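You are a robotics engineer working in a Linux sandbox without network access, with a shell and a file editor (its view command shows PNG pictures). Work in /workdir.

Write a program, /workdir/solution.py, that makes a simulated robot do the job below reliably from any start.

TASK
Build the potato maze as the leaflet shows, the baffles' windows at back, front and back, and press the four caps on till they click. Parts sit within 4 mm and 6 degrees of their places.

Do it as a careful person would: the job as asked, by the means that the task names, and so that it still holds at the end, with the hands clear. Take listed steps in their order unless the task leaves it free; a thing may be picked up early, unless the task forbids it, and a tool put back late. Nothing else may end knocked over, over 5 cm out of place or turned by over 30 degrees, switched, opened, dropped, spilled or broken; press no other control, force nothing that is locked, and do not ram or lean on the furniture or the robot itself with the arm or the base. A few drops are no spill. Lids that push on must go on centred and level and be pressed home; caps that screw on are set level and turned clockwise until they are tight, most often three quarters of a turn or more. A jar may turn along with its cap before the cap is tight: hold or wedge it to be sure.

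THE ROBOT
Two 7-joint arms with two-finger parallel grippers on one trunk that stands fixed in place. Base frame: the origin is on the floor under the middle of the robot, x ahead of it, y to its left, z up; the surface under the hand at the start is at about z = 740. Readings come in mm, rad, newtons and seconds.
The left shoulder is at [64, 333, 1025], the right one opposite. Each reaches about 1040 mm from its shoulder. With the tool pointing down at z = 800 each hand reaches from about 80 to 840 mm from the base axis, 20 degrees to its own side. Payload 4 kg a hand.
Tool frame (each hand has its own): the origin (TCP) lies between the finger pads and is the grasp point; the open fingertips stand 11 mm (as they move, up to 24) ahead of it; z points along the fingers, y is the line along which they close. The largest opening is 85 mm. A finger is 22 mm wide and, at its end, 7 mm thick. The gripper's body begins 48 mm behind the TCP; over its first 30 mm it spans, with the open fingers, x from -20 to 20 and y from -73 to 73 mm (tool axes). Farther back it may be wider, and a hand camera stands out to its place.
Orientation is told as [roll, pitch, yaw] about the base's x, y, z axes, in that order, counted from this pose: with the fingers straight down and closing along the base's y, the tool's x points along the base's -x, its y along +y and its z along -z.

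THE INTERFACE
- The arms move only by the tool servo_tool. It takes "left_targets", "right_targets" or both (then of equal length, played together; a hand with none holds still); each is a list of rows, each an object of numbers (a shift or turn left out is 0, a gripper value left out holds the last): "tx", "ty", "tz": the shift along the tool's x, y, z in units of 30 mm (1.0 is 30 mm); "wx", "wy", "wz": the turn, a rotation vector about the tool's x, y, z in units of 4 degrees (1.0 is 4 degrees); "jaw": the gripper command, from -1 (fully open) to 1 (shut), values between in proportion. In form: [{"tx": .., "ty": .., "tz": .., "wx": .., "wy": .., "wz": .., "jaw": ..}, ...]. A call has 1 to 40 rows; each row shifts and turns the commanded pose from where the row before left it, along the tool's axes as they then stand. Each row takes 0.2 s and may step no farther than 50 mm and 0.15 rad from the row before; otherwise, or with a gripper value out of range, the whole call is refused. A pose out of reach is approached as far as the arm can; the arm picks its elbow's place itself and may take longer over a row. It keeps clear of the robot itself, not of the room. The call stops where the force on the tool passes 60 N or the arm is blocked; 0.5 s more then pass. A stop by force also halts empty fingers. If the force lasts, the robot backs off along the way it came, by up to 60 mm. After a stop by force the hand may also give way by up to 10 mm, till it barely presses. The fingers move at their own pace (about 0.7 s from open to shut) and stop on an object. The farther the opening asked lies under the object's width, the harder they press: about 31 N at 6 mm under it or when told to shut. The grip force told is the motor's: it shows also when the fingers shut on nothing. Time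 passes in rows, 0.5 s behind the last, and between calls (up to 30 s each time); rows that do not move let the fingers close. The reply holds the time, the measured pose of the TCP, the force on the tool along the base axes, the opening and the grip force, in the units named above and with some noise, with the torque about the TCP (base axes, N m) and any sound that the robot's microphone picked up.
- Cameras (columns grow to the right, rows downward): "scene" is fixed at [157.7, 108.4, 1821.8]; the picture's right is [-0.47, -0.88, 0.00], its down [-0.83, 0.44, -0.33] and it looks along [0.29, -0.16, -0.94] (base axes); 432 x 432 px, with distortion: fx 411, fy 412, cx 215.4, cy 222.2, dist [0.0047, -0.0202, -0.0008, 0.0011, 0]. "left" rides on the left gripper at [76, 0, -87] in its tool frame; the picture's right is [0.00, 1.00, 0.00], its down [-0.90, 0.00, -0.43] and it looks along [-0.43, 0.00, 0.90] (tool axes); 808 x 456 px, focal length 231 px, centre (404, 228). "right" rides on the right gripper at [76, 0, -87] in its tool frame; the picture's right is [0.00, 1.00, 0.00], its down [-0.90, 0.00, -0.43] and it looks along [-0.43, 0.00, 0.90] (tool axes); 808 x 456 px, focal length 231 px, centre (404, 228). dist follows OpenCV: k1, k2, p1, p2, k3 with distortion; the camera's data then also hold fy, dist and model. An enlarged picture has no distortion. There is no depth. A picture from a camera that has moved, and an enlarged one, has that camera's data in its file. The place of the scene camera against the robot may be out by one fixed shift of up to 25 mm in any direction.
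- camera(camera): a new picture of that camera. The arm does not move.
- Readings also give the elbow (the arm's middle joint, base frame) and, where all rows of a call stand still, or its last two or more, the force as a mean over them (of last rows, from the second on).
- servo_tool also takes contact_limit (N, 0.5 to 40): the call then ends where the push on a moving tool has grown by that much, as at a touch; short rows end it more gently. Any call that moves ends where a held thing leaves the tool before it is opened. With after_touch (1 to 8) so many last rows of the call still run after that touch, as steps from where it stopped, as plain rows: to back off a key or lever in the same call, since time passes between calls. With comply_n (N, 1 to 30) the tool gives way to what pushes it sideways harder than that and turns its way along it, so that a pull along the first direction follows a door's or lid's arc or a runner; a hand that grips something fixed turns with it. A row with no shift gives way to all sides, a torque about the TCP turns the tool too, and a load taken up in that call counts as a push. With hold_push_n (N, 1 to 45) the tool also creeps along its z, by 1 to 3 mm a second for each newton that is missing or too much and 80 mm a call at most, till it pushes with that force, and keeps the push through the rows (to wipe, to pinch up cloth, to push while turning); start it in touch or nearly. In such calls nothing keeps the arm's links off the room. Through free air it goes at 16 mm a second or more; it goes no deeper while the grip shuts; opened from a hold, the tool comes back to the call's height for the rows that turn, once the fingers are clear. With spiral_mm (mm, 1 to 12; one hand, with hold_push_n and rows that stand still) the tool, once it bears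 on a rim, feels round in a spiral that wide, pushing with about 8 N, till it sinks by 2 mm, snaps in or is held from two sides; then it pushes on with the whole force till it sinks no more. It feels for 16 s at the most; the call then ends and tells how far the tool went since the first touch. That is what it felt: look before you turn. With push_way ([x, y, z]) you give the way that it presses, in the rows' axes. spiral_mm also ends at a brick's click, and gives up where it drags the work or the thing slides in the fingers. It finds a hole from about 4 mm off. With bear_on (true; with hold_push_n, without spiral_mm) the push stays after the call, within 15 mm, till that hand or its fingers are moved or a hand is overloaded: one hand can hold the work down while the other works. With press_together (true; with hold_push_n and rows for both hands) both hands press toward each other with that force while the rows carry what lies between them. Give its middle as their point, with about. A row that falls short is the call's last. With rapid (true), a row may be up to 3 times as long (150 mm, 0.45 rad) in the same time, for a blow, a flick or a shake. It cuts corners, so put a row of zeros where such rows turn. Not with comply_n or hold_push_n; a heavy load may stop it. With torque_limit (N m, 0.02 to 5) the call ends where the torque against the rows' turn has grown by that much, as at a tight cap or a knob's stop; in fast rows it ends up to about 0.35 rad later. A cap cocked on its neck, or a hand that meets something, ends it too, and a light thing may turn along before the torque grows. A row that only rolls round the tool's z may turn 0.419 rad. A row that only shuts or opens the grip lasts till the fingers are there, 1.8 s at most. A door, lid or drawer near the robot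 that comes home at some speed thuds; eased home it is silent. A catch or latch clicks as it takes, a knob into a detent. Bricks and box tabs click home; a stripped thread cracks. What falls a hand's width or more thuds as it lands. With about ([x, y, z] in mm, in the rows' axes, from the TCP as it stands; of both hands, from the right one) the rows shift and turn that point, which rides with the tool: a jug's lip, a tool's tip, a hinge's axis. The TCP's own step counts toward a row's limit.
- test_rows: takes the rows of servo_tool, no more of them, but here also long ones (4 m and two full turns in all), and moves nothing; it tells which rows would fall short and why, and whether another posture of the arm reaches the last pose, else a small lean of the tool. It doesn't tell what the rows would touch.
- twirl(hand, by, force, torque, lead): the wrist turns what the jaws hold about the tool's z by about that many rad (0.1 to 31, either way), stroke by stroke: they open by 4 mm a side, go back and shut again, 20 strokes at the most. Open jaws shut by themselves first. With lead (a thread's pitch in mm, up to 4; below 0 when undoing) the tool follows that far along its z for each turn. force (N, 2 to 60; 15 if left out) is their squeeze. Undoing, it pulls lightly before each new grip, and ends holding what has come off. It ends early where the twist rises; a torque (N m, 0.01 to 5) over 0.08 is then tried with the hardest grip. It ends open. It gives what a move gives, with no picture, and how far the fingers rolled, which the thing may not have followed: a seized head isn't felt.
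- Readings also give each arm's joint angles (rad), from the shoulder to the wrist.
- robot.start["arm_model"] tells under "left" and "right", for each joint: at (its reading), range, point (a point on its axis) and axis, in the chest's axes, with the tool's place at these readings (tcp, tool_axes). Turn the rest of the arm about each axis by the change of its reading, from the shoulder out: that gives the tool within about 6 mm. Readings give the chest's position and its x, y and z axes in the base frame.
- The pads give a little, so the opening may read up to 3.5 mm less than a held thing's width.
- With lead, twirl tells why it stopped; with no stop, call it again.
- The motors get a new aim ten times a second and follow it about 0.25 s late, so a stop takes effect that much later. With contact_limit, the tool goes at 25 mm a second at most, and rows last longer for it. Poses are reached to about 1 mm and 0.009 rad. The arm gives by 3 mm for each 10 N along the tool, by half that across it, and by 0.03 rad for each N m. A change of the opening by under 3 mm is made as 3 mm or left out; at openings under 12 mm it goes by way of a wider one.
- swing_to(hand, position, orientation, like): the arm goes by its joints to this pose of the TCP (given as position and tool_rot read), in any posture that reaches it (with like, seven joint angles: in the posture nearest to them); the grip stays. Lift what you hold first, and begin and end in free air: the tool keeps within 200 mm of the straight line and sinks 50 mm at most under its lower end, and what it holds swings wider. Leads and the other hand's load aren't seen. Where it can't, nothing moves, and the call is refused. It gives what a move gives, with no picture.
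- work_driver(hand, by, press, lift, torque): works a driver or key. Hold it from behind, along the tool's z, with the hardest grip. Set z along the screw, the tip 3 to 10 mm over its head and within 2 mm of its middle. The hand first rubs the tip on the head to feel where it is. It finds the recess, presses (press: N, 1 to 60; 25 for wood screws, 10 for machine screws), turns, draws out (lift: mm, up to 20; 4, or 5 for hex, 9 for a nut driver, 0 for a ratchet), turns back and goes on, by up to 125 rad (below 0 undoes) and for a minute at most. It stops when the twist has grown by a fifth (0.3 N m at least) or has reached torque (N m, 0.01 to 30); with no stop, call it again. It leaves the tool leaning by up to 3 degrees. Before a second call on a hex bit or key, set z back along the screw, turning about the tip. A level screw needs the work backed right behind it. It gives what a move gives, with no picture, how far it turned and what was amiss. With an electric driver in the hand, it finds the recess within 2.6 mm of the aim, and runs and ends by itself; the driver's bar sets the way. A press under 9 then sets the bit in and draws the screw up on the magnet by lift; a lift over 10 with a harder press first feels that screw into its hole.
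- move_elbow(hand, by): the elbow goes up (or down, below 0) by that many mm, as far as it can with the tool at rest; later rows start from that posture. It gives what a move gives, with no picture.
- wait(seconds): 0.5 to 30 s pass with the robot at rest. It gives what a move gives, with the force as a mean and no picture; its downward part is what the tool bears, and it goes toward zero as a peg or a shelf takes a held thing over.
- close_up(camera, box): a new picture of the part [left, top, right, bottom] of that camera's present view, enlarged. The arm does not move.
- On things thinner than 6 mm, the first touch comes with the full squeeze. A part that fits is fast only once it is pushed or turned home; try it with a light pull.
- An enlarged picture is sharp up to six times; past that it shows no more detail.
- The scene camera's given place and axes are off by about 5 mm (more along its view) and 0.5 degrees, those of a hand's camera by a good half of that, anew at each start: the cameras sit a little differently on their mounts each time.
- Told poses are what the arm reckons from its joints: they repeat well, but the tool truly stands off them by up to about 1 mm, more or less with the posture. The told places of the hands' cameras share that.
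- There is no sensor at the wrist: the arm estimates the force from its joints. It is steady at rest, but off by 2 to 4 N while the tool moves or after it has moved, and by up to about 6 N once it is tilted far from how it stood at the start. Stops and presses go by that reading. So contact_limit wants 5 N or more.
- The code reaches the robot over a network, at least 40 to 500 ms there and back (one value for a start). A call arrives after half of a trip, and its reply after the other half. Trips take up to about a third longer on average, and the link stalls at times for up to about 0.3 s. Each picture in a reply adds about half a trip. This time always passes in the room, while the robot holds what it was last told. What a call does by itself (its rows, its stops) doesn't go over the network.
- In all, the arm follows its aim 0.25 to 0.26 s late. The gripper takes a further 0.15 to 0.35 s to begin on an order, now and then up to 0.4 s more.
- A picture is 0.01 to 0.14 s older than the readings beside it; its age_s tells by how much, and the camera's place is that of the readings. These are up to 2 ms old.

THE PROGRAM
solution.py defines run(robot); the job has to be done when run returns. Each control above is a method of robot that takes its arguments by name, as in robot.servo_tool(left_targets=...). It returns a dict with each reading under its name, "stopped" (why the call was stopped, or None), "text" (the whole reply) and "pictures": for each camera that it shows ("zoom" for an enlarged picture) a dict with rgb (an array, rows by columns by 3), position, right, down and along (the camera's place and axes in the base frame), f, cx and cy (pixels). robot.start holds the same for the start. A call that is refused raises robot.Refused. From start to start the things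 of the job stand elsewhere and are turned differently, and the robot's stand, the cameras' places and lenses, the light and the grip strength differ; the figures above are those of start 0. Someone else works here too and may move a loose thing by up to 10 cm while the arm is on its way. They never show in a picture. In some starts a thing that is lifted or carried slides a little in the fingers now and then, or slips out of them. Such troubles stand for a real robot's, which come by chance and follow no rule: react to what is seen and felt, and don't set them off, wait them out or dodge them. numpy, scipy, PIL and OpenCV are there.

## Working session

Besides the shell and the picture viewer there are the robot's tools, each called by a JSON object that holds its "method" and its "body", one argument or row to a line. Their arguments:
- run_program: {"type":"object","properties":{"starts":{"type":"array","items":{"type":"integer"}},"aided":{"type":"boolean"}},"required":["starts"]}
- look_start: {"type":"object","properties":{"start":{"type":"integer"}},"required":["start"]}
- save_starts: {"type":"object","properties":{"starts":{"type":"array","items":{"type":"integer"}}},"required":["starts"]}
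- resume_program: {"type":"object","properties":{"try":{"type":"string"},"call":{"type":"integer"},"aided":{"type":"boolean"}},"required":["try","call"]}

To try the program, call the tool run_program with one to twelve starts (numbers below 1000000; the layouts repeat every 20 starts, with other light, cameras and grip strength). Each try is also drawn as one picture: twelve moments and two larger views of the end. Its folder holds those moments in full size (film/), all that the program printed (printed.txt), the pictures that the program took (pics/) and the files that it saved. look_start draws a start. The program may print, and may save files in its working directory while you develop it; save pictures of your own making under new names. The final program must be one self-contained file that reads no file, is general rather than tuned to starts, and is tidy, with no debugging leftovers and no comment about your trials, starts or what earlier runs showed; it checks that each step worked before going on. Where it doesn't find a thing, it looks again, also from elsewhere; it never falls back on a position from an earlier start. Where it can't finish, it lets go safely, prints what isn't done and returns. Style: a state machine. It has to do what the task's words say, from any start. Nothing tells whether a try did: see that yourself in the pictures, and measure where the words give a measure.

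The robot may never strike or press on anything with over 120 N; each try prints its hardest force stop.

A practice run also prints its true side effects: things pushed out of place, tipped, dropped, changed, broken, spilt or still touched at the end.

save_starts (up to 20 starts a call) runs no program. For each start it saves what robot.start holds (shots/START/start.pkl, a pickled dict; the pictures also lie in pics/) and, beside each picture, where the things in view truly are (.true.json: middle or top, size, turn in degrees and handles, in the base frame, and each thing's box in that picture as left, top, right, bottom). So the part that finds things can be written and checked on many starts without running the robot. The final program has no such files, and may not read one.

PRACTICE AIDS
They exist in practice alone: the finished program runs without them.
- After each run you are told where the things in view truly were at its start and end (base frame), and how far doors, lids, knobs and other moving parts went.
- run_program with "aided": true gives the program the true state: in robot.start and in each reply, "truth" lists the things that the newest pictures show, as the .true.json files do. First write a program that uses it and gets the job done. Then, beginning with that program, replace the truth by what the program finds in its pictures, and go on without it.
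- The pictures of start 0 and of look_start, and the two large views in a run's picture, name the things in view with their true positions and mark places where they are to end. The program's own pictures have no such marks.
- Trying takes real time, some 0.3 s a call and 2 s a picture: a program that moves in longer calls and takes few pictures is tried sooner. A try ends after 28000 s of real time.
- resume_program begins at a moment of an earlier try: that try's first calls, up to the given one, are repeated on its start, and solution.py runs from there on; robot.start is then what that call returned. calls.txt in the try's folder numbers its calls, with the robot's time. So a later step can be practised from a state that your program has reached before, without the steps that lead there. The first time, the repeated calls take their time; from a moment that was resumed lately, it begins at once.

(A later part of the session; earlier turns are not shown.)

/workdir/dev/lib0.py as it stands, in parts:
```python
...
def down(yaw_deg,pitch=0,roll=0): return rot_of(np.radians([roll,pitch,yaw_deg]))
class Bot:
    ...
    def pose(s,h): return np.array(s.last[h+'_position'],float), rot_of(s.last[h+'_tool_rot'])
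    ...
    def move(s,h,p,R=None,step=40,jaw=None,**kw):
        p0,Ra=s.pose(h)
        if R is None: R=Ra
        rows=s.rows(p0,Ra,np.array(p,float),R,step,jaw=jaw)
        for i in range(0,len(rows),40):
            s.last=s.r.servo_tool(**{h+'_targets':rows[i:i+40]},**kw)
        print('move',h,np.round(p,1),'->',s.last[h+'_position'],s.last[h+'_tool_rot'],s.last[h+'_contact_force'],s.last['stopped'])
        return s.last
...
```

{"method": "run_program", "body": {
  "starts": [7],
  "aided": true
}}

```text
start 7: the program ran to its end; ended at 6 s after 8 calls; force stops 0; side effects: none; picture: runs/003_start7/film.png
truly, at the start (base frame, mm): maze base middle [454.0, 59.0, 752.0], turned -14.0 degrees; window wall middle [375.0, 364.0, 791.0], turned -99.0 degrees; black baffle middle [414.0, 358.0, 798.0], turned -99.0 degrees; black baffle middle [454.0, 352.0, 798.0], turned -99.0 degrees; black baffle middle [493.0, 345.0, 798.0], turned -99.0 degrees; short wall middle [533.0, 339.0, 791.0], turned -99.0 degrees; clear pane middle [572.0, 332.0, 791.0], turned -99.0 degrees; long wall middle [612.0, 326.0, 791.0], turned -99.0 degrees; corner post middle [437.0, -151.0, 811.0], turned -86.0 degrees; corner post middle [441.0, -205.0, 811.0], turned -86.0 degrees; corner post middle [444.0, -259.0, 811.0], turned -86.0 degrees; corner post middle [448.0, -313.0, 811.0], turned -86.0 degrees; clay pot middle [357.0, -153.0, 762.0], turned -86.0 degrees; seed potato middle [362.0, -225.0, 772.0], turned -86.0 degrees; maze lid middle [552.0, -225.0, 757.0], turned -86.0 degrees; post cap middle [393.0, -280.0, 752.0], turned 94.0 degrees
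truly, at the end (base frame, mm): maze base middle [454.0, 59.0, 752.0], turned -14.0 degrees; window wall middle [375.0, 364.0, 791.0], turned -99.0 degrees; black baffle middle [414.0, 358.0, 798.0], turned -99.0 degrees; black baffle middle [454.0, 352.0, 798.0], turned -99.0 degrees; black baffle middle [493.0, 345.0, 798.0], turned -99.0 degrees; short wall middle [533.0, 339.0, 791.0], turned -99.0 degrees; clear pane middle [572.0, 332.0, 791.0], turned -99.0 degrees; long wall middle [612.0, 326.0, 791.0], turned -99.0 degrees; corner post middle [437.0, -151.0, 811.0], turned -86.0 degrees; corner post middle [441.0, -205.0, 811.0], turned -86.0 degrees; corner post middle [444.0, -259.0, 811.0], turned -86.0 degrees; clay pot middle [357.0, -153.0, 762.0], turned -86.0 degrees; seed potato middle [362.0, -225.0, 772.0], turned -86.0 degrees; maze lid middle [552.0, -225.0, 757.0], turned -86.0 degrees; post cap middle [393.0, -280.0, 752.0], turned 94.0 degrees; post cap middle [396.0, -330.0, 752.0], turned 94.0 degrees
aw': -86.0, 'tilt': 0, 'foot_top_z': [749.0, 873.0]}
{'name': 'corner post', 'centre': [444.0, -259.0, 811.0], 'size': [20.0, 20.0, 124.0], 'yaw': -86.0, 'tilt': 0, 'foot_top_z': [749.0, 873.0]}
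{'name': 'corner post', 'centre': [448.0, -313.0, 811.0], 'size': [20.0, 20.0, 124.0], 'yaw': -86.0, 'tilt': 0, 'foot_top_z': [749.0, 873.0]}
{'name': 'clay pot', 'centre': [357.0, -153.0, 762.0], 'size': [54.0, 54.0, 37.0], 'yaw': -86.0, 'tilt': 0, 'foot_top_z': [744.0, 781.0]}
{'name': 'seed potato', 'centre': [362.0, -225.0, 772.0], 'size': [37.0, 37.0, 55.0], 'yaw': -86.0, 'tilt': 0, 'foot_top_z': [744.0, 799.0]}
{'name': 'maze lid', 'centre': [552.0, -225.0, 757.0], 'size': [240.0, 130.0, 27.0], 'yaw': -86.0, 'tilt': 0, 'foot_top_z': [744.0, 771.0]}
{'name': 'post cap', 'centre': [393.0, -280.0, 752.0], 'size': [20.0, 20.0, 17.0], 'yaw': 94.0, 'tilt': 0, 'foot_top_z': [744.0, 761.0]}
2.06 times; it has an f, cx and cy of its own
dict_keys(['stopped', 'text', '2.06 times; it has an f, cx and cy of its own', 'truth', 'pictures'])
move left [ 480  330 1030] -> [479.3, 330.2, 1029.9] [-0.002, -0.002, 0.0] [1.1, 0.2, -0.2] None
clock: 1.8
left_position: [479.3, 330.2, 1029.9]
left_tool_rot: [-0.002, -0.002, 0.0]
left_contact_force: [1.1, 0.2, -0.2]
left_ft_torque: [0.15, 0.09, -0.07]
left_gripper_width: 85.2
left_gripper_force: 0.1
left_joint angles: [-0.777, 0.579, -1.278, 1.55, 0.557, 1.428, 2.606]
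left_elbow: [213.2, 495.1, 1380.1]
right_position: [506.3, -198.0, 1033.0]
right_tool_rot: [0.0, -0.002, -0.002]
right_contact_force: [-0.1, 0.2, 0.7]
right_ft_torque: [-0.09, -0.09, -0.02]
right_gripper_width: 85.2
right_gripper_force: 0.0
right_joint angles: [-0.265, 0.545, -0.93, 1.391, 0.433, 1.419, 2.482]
right_elbow: [263.7, -393.1, 1387.1]
left joints allow a turn about the tool's z of: [0.873, -6.283]
chest position: [-0.1, -0.1, 1024.8]
chest axes: [[1.0, 0.0, 0.0], [0.0, 1.0, 0.0], [0.0, 0.0, 1.0]]
dict_keys(['stopped', 'text', 'clock', 'left_position', 'left_tool_rot', 'left_contact_force', 'left_ft_torque', 'left_gripper_width', 'left_gripper_force', 'left_joint angles', 'left_elbow', 'right_position', 'right_tool_rot', 'right_contact_force', 'right_ft_torque', 'right_gripper_width', 'right_gripper_force', 'right_joint angles', 'right_elbow', "left joints allow a turn about the tool's z of", 'chest position', 'chest axes', 'truth', 'pictures']) dict_keys([])
move right [ 560  -10 1000] -> [560.6, -11.0, 999.9] [0.002, -0.611, 0.002] [-1.9, -0.9, -1.0] None
```

```bash
cd /workdir; ls runs/003_start7 runs/003_start7/*/; cat runs/003_start7/calls.txt; cat runs/003_start7/pics/*zoom*.json | head -5
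```

```text
runs/003_start7:
calls.txt
film
film.png
pics
printed.txt
solution.py

runs/003_start7/film/:
00_0s.png
01_0s.png
02_0s.png
03_5s.png
04_5s.png
05_5s.png
06_5s.png
07_5s.png
08_5s.png
09_6s.png
10_6s.png
11_6s.png

runs/003_start7/pics/:
000_left.json
000_left.png
000_right.json
000_right.png
000_scene.json
000_scene.png
001_zoom.json
001_zoom.png
004_right.json
004_right.png
005_zoom.json
005_zoom.png
006_zoom.json
006_zoom.png
008_zoom.json
008_zoom.png
009_zoom.json
009_zoom.png
1 0.1 s close_up
2 1.8 s servo_tool
3 4.3 s servo_tool
4 4.6 s camera
5 5.0 s close_up
6 5.3 s close_up
7 5.7 s close_up
8 6.0 s close_up
{"position": [232.7, 59.1, 1804.4], "right": [-0.0254, -0.9997, 0.0], "down": [-0.9798, 0.0249, -0.1985], "along": [0.1984, -0.005, -0.9801], "f": 924.7, "cx": 258.2, "cy": 458.2, "age_s": 0.035}{"position": [447.9, -11.1, 1028.4], "right": [-0.0024, 1.0, 0.0019], "down": [0.4915, -0.0004, 0.8709], "along": [0.8709, 0.003, -0.4915], "f": 876.7, "cx": 799.2, "cy": 752.4, "age_s": 0.04}{"position": [447.9, -11.1, 1028.5], "right": [-0.0024, 1.0, 0.0019], "down": [0.4915, -0.0004, 0.8709], "along": [0.8709, 0.003, -0.4915], "f": 876.7, "cx": 39.2, "cy": 752.4, "age_s": 0.044}{"position": [447.9, -11.1, 1028.5], "right": [-0.0024, 1.0, 0.0019], "down": [0.4915, -0.0004, 0.8709], "along": [0.8709, 0.003, -0.4915], "f": 876.7, "cx": 799.2, "cy": 372.4, "age_s": 0.029}{"position": [447.9, -11.1, 1028.4], "right": [-0.0024, 1.0, 0.0019], "down": [0.4915, -0.0004, 0.8709], "along": [0.8709, 0.003, -0.4915], "f": 876.7, "cx": 39.2, "cy": 372.4, "age_s": 0.046}
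```

View /workdir/runs/003_start7/film.png

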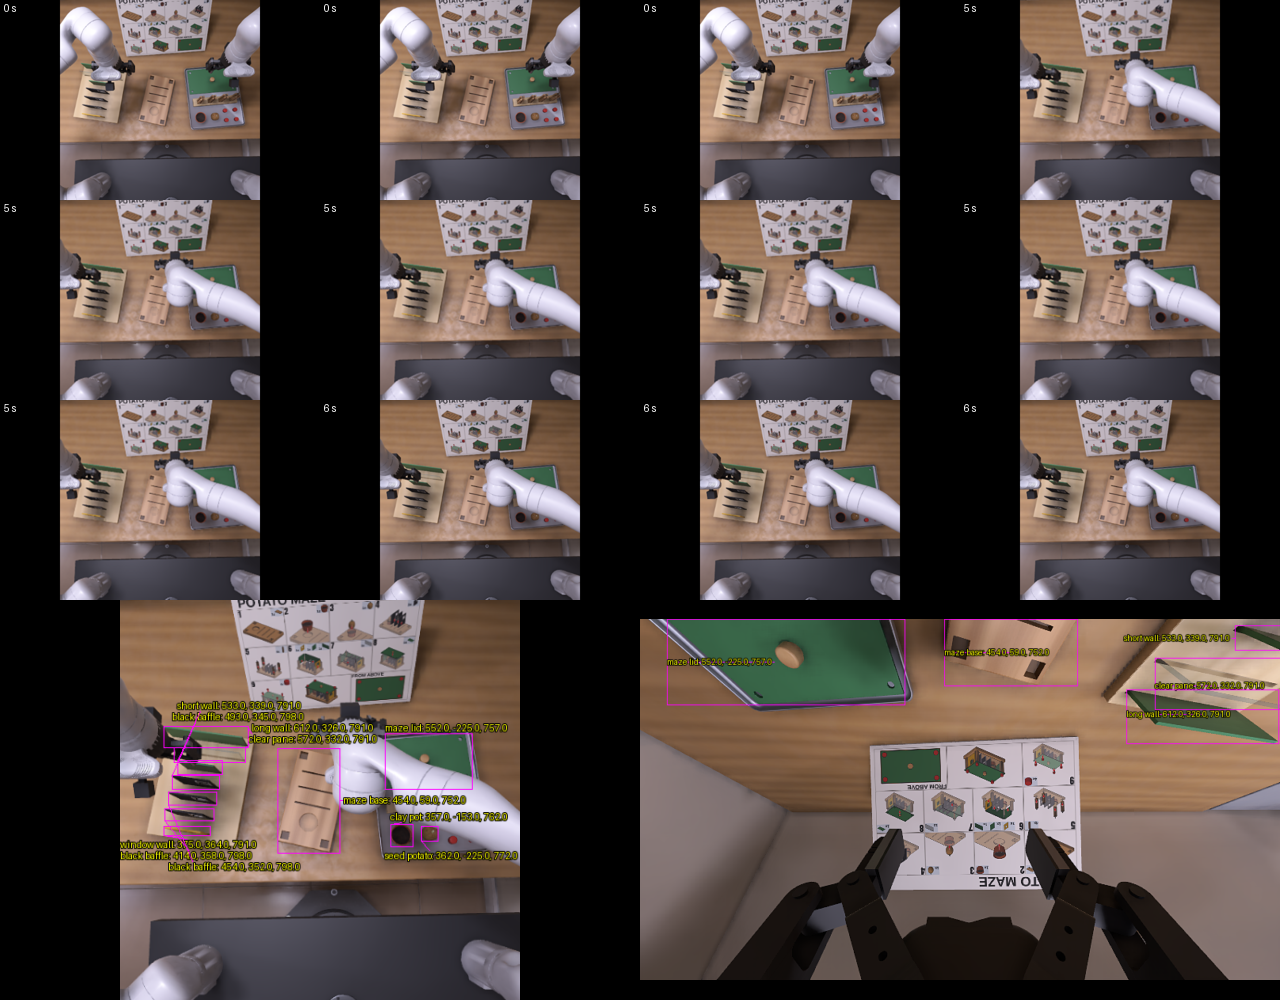

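```bash
cd /workdir; cat dev/lib0.py > solution.py; cat >> solution.py <<'E'
def run(robot):
    b=Bot(robot)
    b.move('left',[480,330,1030])
    b.move('right',[600,20,1060],down(0,-45))
    r=robot.camera(camera='right')
    for y in (110,190):
      for x in (250,350,450):
        robot.close_up(camera='right',box=[x,y,x+130,y+90])
E
```

```text
(no output)
```

{"method": "run_program", "body": {
  "starts": [7]
}}

```text
start 7: the program ran to its end; ended at 6 s after 9 calls; force stops 0; side effects: none; picture: runs/004_start7/film.png
truly, at the start (base frame, mm): maze base middle [454.0, 59.0, 752.0], turned -14.0 degrees; window wall middle [375.0, 364.0, 791.0], turned -99.0 degrees; black baffle middle [414.0, 358.0, 798.0], turned -99.0 degrees; black baffle middle [454.0, 352.0, 798.0], turned -99.0 degrees; black baffle middle [493.0, 345.0, 798.0], turned -99.0 degrees; short wall middle [533.0, 339.0, 791.0], turned -99.0 degrees; clear pane middle [572.0, 332.0, 791.0], turned -99.0 degrees; long wall middle [612.0, 326.0, 791.0], turned -99.0 degrees; corner post middle [437.0, -151.0, 811.0], turned -86.0 degrees; corner post middle [441.0, -205.0, 811.0], turned -86.0 degrees; corner post middle [444.0, -259.0, 811.0], turned -86.0 degrees; corner post middle [448.0, -313.0, 811.0], turned -86.0 degrees; clay pot middle [357.0, -153.0, 762.0], turned -86.0 degrees; seed potato middle [362.0, -225.0, 772.0], turned -86.0 degrees; maze lid middle [552.0, -225.0, 757.0], turned -86.0 degrees; post cap middle [393.0, -280.0, 752.0], turned 94.0 degrees
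truly, at the end (base frame, mm): maze base middle [454.0, 59.0, 752.0], turned -14.0 degrees; window wall middle [375.0, 364.0, 791.0], turned -99.0 degrees; black baffle middle [414.0, 358.0, 798.0], turned -99.0 degrees; black baffle middle [454.0, 352.0, 798.0], turned -99.0 degrees; black baffle middle [493.0, 345.0, 798.0], turned -99.0 degrees; short wall middle [533.0, 339.0, 791.0], turned -99.0 degrees; clear pane middle [572.0, 332.0, 791.0], turned -99.0 degrees; long wall middle [612.0, 326.0, 791.0], turned -99.0 degrees; corner post middle [437.0, -151.0, 811.0], turned -86.0 degrees; corner post middle [441.0, -205.0, 811.0], turned -86.0 degrees; corner post middle [444.0, -259.0, 811.0], turned -86.0 degrees; corner post middle [448.0, -313.0, 811.0], turned -86.0 degrees; clay pot middle [357.0, -153.0, 762.0], turned -86.0 degrees; seed potato middle [362.0, -225.0, 772.0], turned -86.0 degrees; maze lid middle [552.0, -225.0, 757.0], turned -86.0 degrees; post cap middle [393.0, -280.0, 752.0], turned 94.0 degrees
move left [ 480  330 1030] -> [479.6, 329.9, 1030.1] [-0.002, -0.002, 0.0] [0.7, -0.5, -0.7] None
move right [ 600   20 1060] -> [599.3, 20.5, 1059.8] [-0.003, -0.78, 0.004] [-2.1, -0.6, -1.1] None
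```

```bash
cd /workdir; ls runs/004_start7/pics; python3 - <<'E'
from PIL import Image
import glob
fs=sorted(glob.glob('runs/004_start7/pics/*zoom.png'))
ims=[Image.open(f).rotate(180) for f in fs][::-1]
w,h=ims[0].size;print(w,h)
M=Image.new('RGB',(w*3,h*2))
for k,i in enumerate(ims): M.paste(i,((k%3)*w,(k//3)*h))
M.save('v/leaf.png')
E
```

```text
000_left.json
000_left.png
000_right.json
000_right.png
000_scene.json
000_scene.png
003_right.json
003_right.png
004_zoom.json
004_zoom.png
005_zoom.json
005_zoom.png
006_zoom.json
006_zoom.png
008_zoom.json
008_zoom.png
009_zoom.json
009_zoom.png
010_zoom.json
010_zoom.png
808 456
```

View /workdir/v/leaf.png

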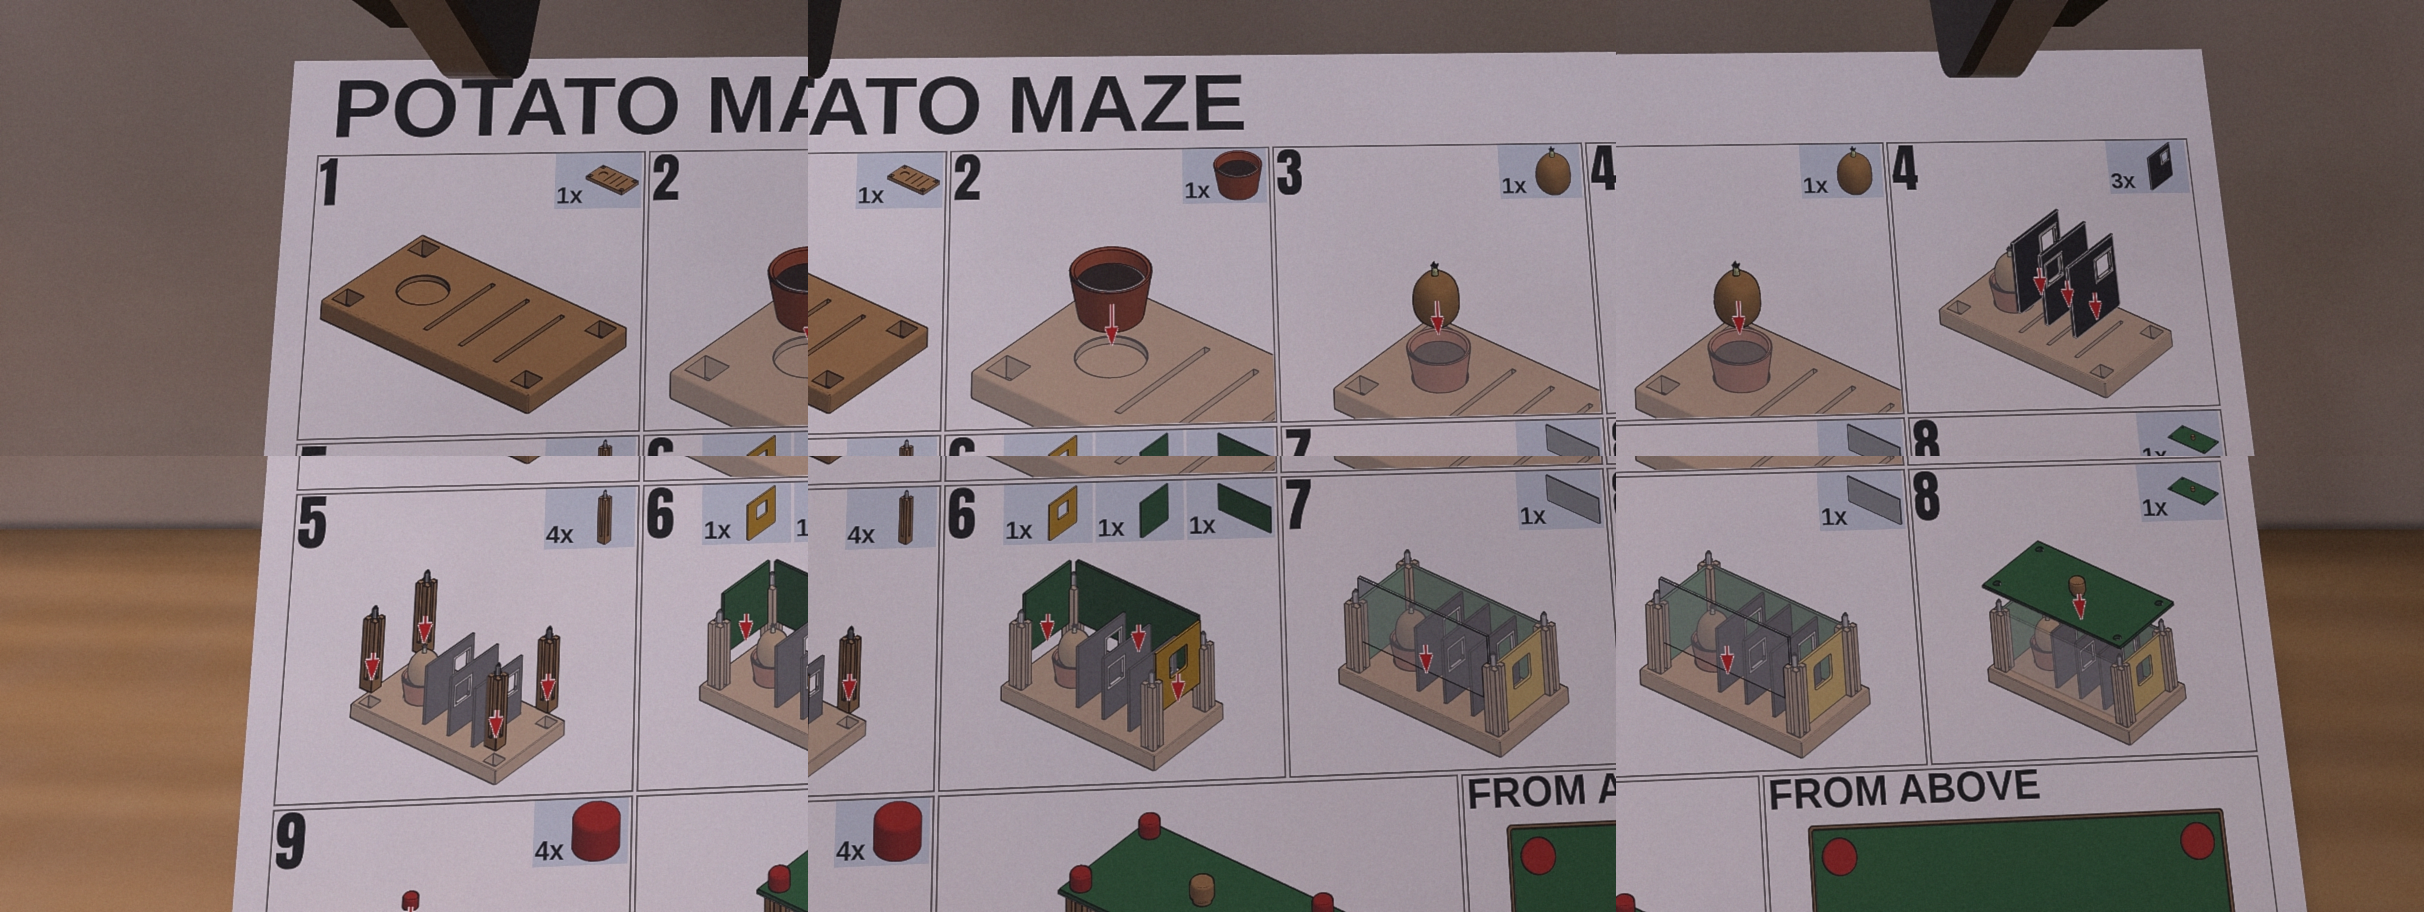

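```bash
cd /workdir; cat >> dev/lib0.py <<'E'
    def campose(s,h):
        p,R=s.pose(h)
        C=np.array([[0,1,0],[-0.9035,0,-0.4287],[-0.4287,0,0.9035]]).T
        return p+R@np.array([76,0,-87.]),R@C
    def zoom(s,h,P,mag=6):
        c,Rc=s.campose(h); q=Rc.T@(np.array(P,float)-c)
        u,v=404+231*q[0]/q[2],228+231*q[1]/q[2]
        w,hh=404/mag,228/mag
        u=np.clip(u,w,808-w);v=np.clip(v,hh,456-hh)
        r=s.r.close_up(camera=h,box=[int(u-w),int(v-hh),int(u+w),int(v+hh)])
        print('zoom',P,[k for k in r if 'times' in k])
        return r
E
cat dev/lib0.py > solution.py; cat >> solution.py <<'E'
def run(robot):
    b=Bot(robot)
    b.move('left',[480,330,1030])
    b.move('right',[660,20,1040],down(0,-45))
    r=robot.camera(camera='right')
    for box in ([200,130,335,206],[400,110,535,186],[480,110,615,186],[350,30,485,106]):
        robot.close_up(camera='right',box=box)
    # base
    b.move('right',[470,59,900],down(-14+90,0))
    b.move('right',[454+70*np.cos(np.radians(76)),59+70*np.sin(np.radians(76)),860],down(76,25))
    robot.camera(camera='right')
    b.zoom('right',[454,59,764],2)
    a=np.radians(-14);ex=np.array([np.cos(a),np.sin(a),0]);ey=np.array([-np.sin(a),np.cos(a),0]);c=np.array([454,59,764.])
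    for u,v in ((105,50),(-105,50),(-65,0),(20,0)):
        b.zoom('right',c+u*ex+v*ey,4)
    b.move('right',[470,-100,1000],down(0,0))
    b.move('right',[520,-205,900],down(0,0))
    robot.camera(camera='right')
    b.zoom('right',[441,-205,870],4)
    b.zoom('right',[441,-259,820],3)
    b.zoom('right',[393,-280,752],5)
    b.zoom('right',[360,-190,772],3)
    b.zoom('right',[552,-225,757],2)
E
```

```text
(no output)
```

{"method": "run_program", "body": {
  "starts": [7],
  "aided": true
}}

```text
start 7: the program ran to its end; ended at 19 s after 23 calls; force stops 0; side effects: none; picture: runs/005_start7/film.png
truly, at the start (base frame, mm): maze base middle [454.0, 59.0, 752.0], turned -14.0 degrees; window wall middle [375.0, 364.0, 791.0], turned -99.0 degrees; black baffle middle [414.0, 358.0, 798.0], turned -99.0 degrees; black baffle middle [454.0, 352.0, 798.0], turned -99.0 degrees; black baffle middle [493.0, 345.0, 798.0], turned -99.0 degrees; short wall middle [533.0, 339.0, 791.0], turned -99.0 degrees; clear pane middle [572.0, 332.0, 791.0], turned -99.0 degrees; long wall middle [612.0, 326.0, 791.0], turned -99.0 degrees; corner post middle [437.0, -151.0, 811.0], turned -86.0 degrees; corner post middle [441.0, -205.0, 811.0], turned -86.0 degrees; corner post middle [444.0, -259.0, 811.0], turned -86.0 degrees; corner post middle [448.0, -313.0, 811.0], turned -86.0 degrees; clay pot middle [357.0, -153.0, 762.0], turned -86.0 degrees; seed potato middle [362.0, -225.0, 772.0], turned -86.0 degrees; maze lid middle [552.0, -225.0, 757.0], turned -86.0 degrees; post cap middle [393.0, -280.0, 752.0], turned 94.0 degrees
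truly, at the end (base frame, mm): maze base middle [454.0, 59.0, 752.0], turned -14.0 degrees; window wall middle [375.0, 364.0, 791.0], turned -99.0 degrees; black baffle middle [414.0, 358.0, 798.0], turned -99.0 degrees; black baffle middle [454.0, 352.0, 798.0], turned -99.0 degrees; black baffle middle [493.0, 345.0, 798.0], turned -99.0 degrees; short wall middle [533.0, 339.0, 791.0], turned -99.0 degrees; clear pane middle [572.0, 332.0, 791.0], turned -99.0 degrees; long wall middle [612.0, 326.0, 791.0], turned -99.0 degrees; corner post middle [437.0, -151.0, 811.0], turned -86.0 degrees; corner post middle [441.0, -205.0, 811.0], turned -86.0 degrees; corner post middle [444.0, -259.0, 811.0], turned -86.0 degrees; corner post middle [448.0, -313.0, 811.0], turned -86.0 degrees; clay pot middle [357.0, -153.0, 762.0], turned -86.0 degrees; seed potato middle [362.0, -225.0, 772.0], turned -86.0 degrees; maze lid middle [552.0, -225.0, 757.0], turned -86.0 degrees; post cap middle [393.0, -280.0, 752.0], turned 94.0 degrees
move left [ 480  330 1030] -> [479.6, 330.0, 1030.2] [-0.002, -0.002, 0.0] [0.9, -0.8, -0.7] None
move right [ 660   20 1040] -> [659.6, 20.4, 1040.3] [0.004, -0.78, 0.0] [-2.1, -1.0, -1.4] None
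move right [470  59 900] -> [470.8, 58.5, 899.6] [-0.002, -0.002, 1.326] [-0.7, -0.6, -0.1] None
move right [470.9 126.9 860. ] -> [471.1, 89.3, 881.1] [-0.004, 0.199, 1.323] [-0.5, 0.6, -0.7] None
zoom [454, 59, 764] ['2.00 times; it has an f, cx and cy of its own']
zoom [567.97714604  82.11298728 764.        ] ['4.00 times; it has an f, cx and cy of its own']
zoom [364.21504352 132.91658535 764.        ] ['4.00 times; it has an f, cx and cy of its own']
zoom [390.93077779  74.72492321 764.        ] ['4.00 times; it has an f, cx and cy of its own']
zoom [473.40591453  54.16156209 764.        ] ['4.00 times; it has an f, cx and cy of its own']
move right [ 470 -100 1000] -> [469.8, -100.4, 999.7] [0.004, -0.005, 0.004] [0.6, -0.4, -0.5] None
move right [ 520 -205  900] -> [519.1, -204.9, 899.4] [0.002, 0.0, -0.002] [0.3, 0.1, -0.3] None
zoom [441, -205, 870] ['4.00 times; it has an f, cx and cy of its own']
zoom [441, -259, 820] ['3.00 times; it has an f, cx and cy of its own']
zoom [393, -280, 752] ['5.01 times; it has an f, cx and cy of its own']
zoom [360, -190, 772] ['3.00 times; it has an f, cx and cy of its own']
zoom [552, -225, 757] ['2.00 times; it has an f, cx and cy of its own']
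```

```bash
cd /workdir; ls runs/005_start7/pics/*.png | tr '\n' ' '; python3 - <<'E'
from PIL import Image
import glob
fs=sorted(glob.glob('runs/005_start7/pics/*zoom.png'))
def M(ims,c,o):
    w,h=ims[0].size
    m=Image.new('RGB',(w*c,h*((len(ims)+c-1)//c)))
    for k,i in enumerate(ims): m.paste(i,((k%c)*w,(k//c)*h))
    m.save(o)
M([Image.open(f).rotate(180) for f in fs[:4]],2,'v/a.png')
rs=sorted(glob.glob('runs/005_start7/pics/*right.png'))
M([Image.open(f) for f in [rs[2]]+fs[4:9]],2,'v/b.png')
M([Image.open(f) for f in [rs[3]]+fs[9:]],2,'v/c.png')
E
```

```text
runs/005_start7/pics/000_left.png runs/005_start7/pics/000_right.png runs/005_start7/pics/000_scene.png runs/005_start7/pics/003_right.png runs/005_start7/pics/004_zoom.png runs/005_start7/pics/005_zoom.png runs/005_start7/pics/006_zoom.png runs/005_start7/pics/007_zoom.png runs/005_start7/pics/011_right.png runs/005_start7/pics/013_zoom.png runs/005_start7/pics/014_zoom.png runs/005_start7/pics/015_zoom.png runs/005_start7/pics/016_zoom.png runs/005_start7/pics/017_zoom.png runs/005_start7/pics/021_right.png runs/005_start7/pics/022_zoom.png runs/005_start7/pics/023_zoom.png runs/005_start7/pics/024_zoom.png runs/005_start7/pics/025_zoom.png runs/005_start7/pics/026_zoom.png 
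```

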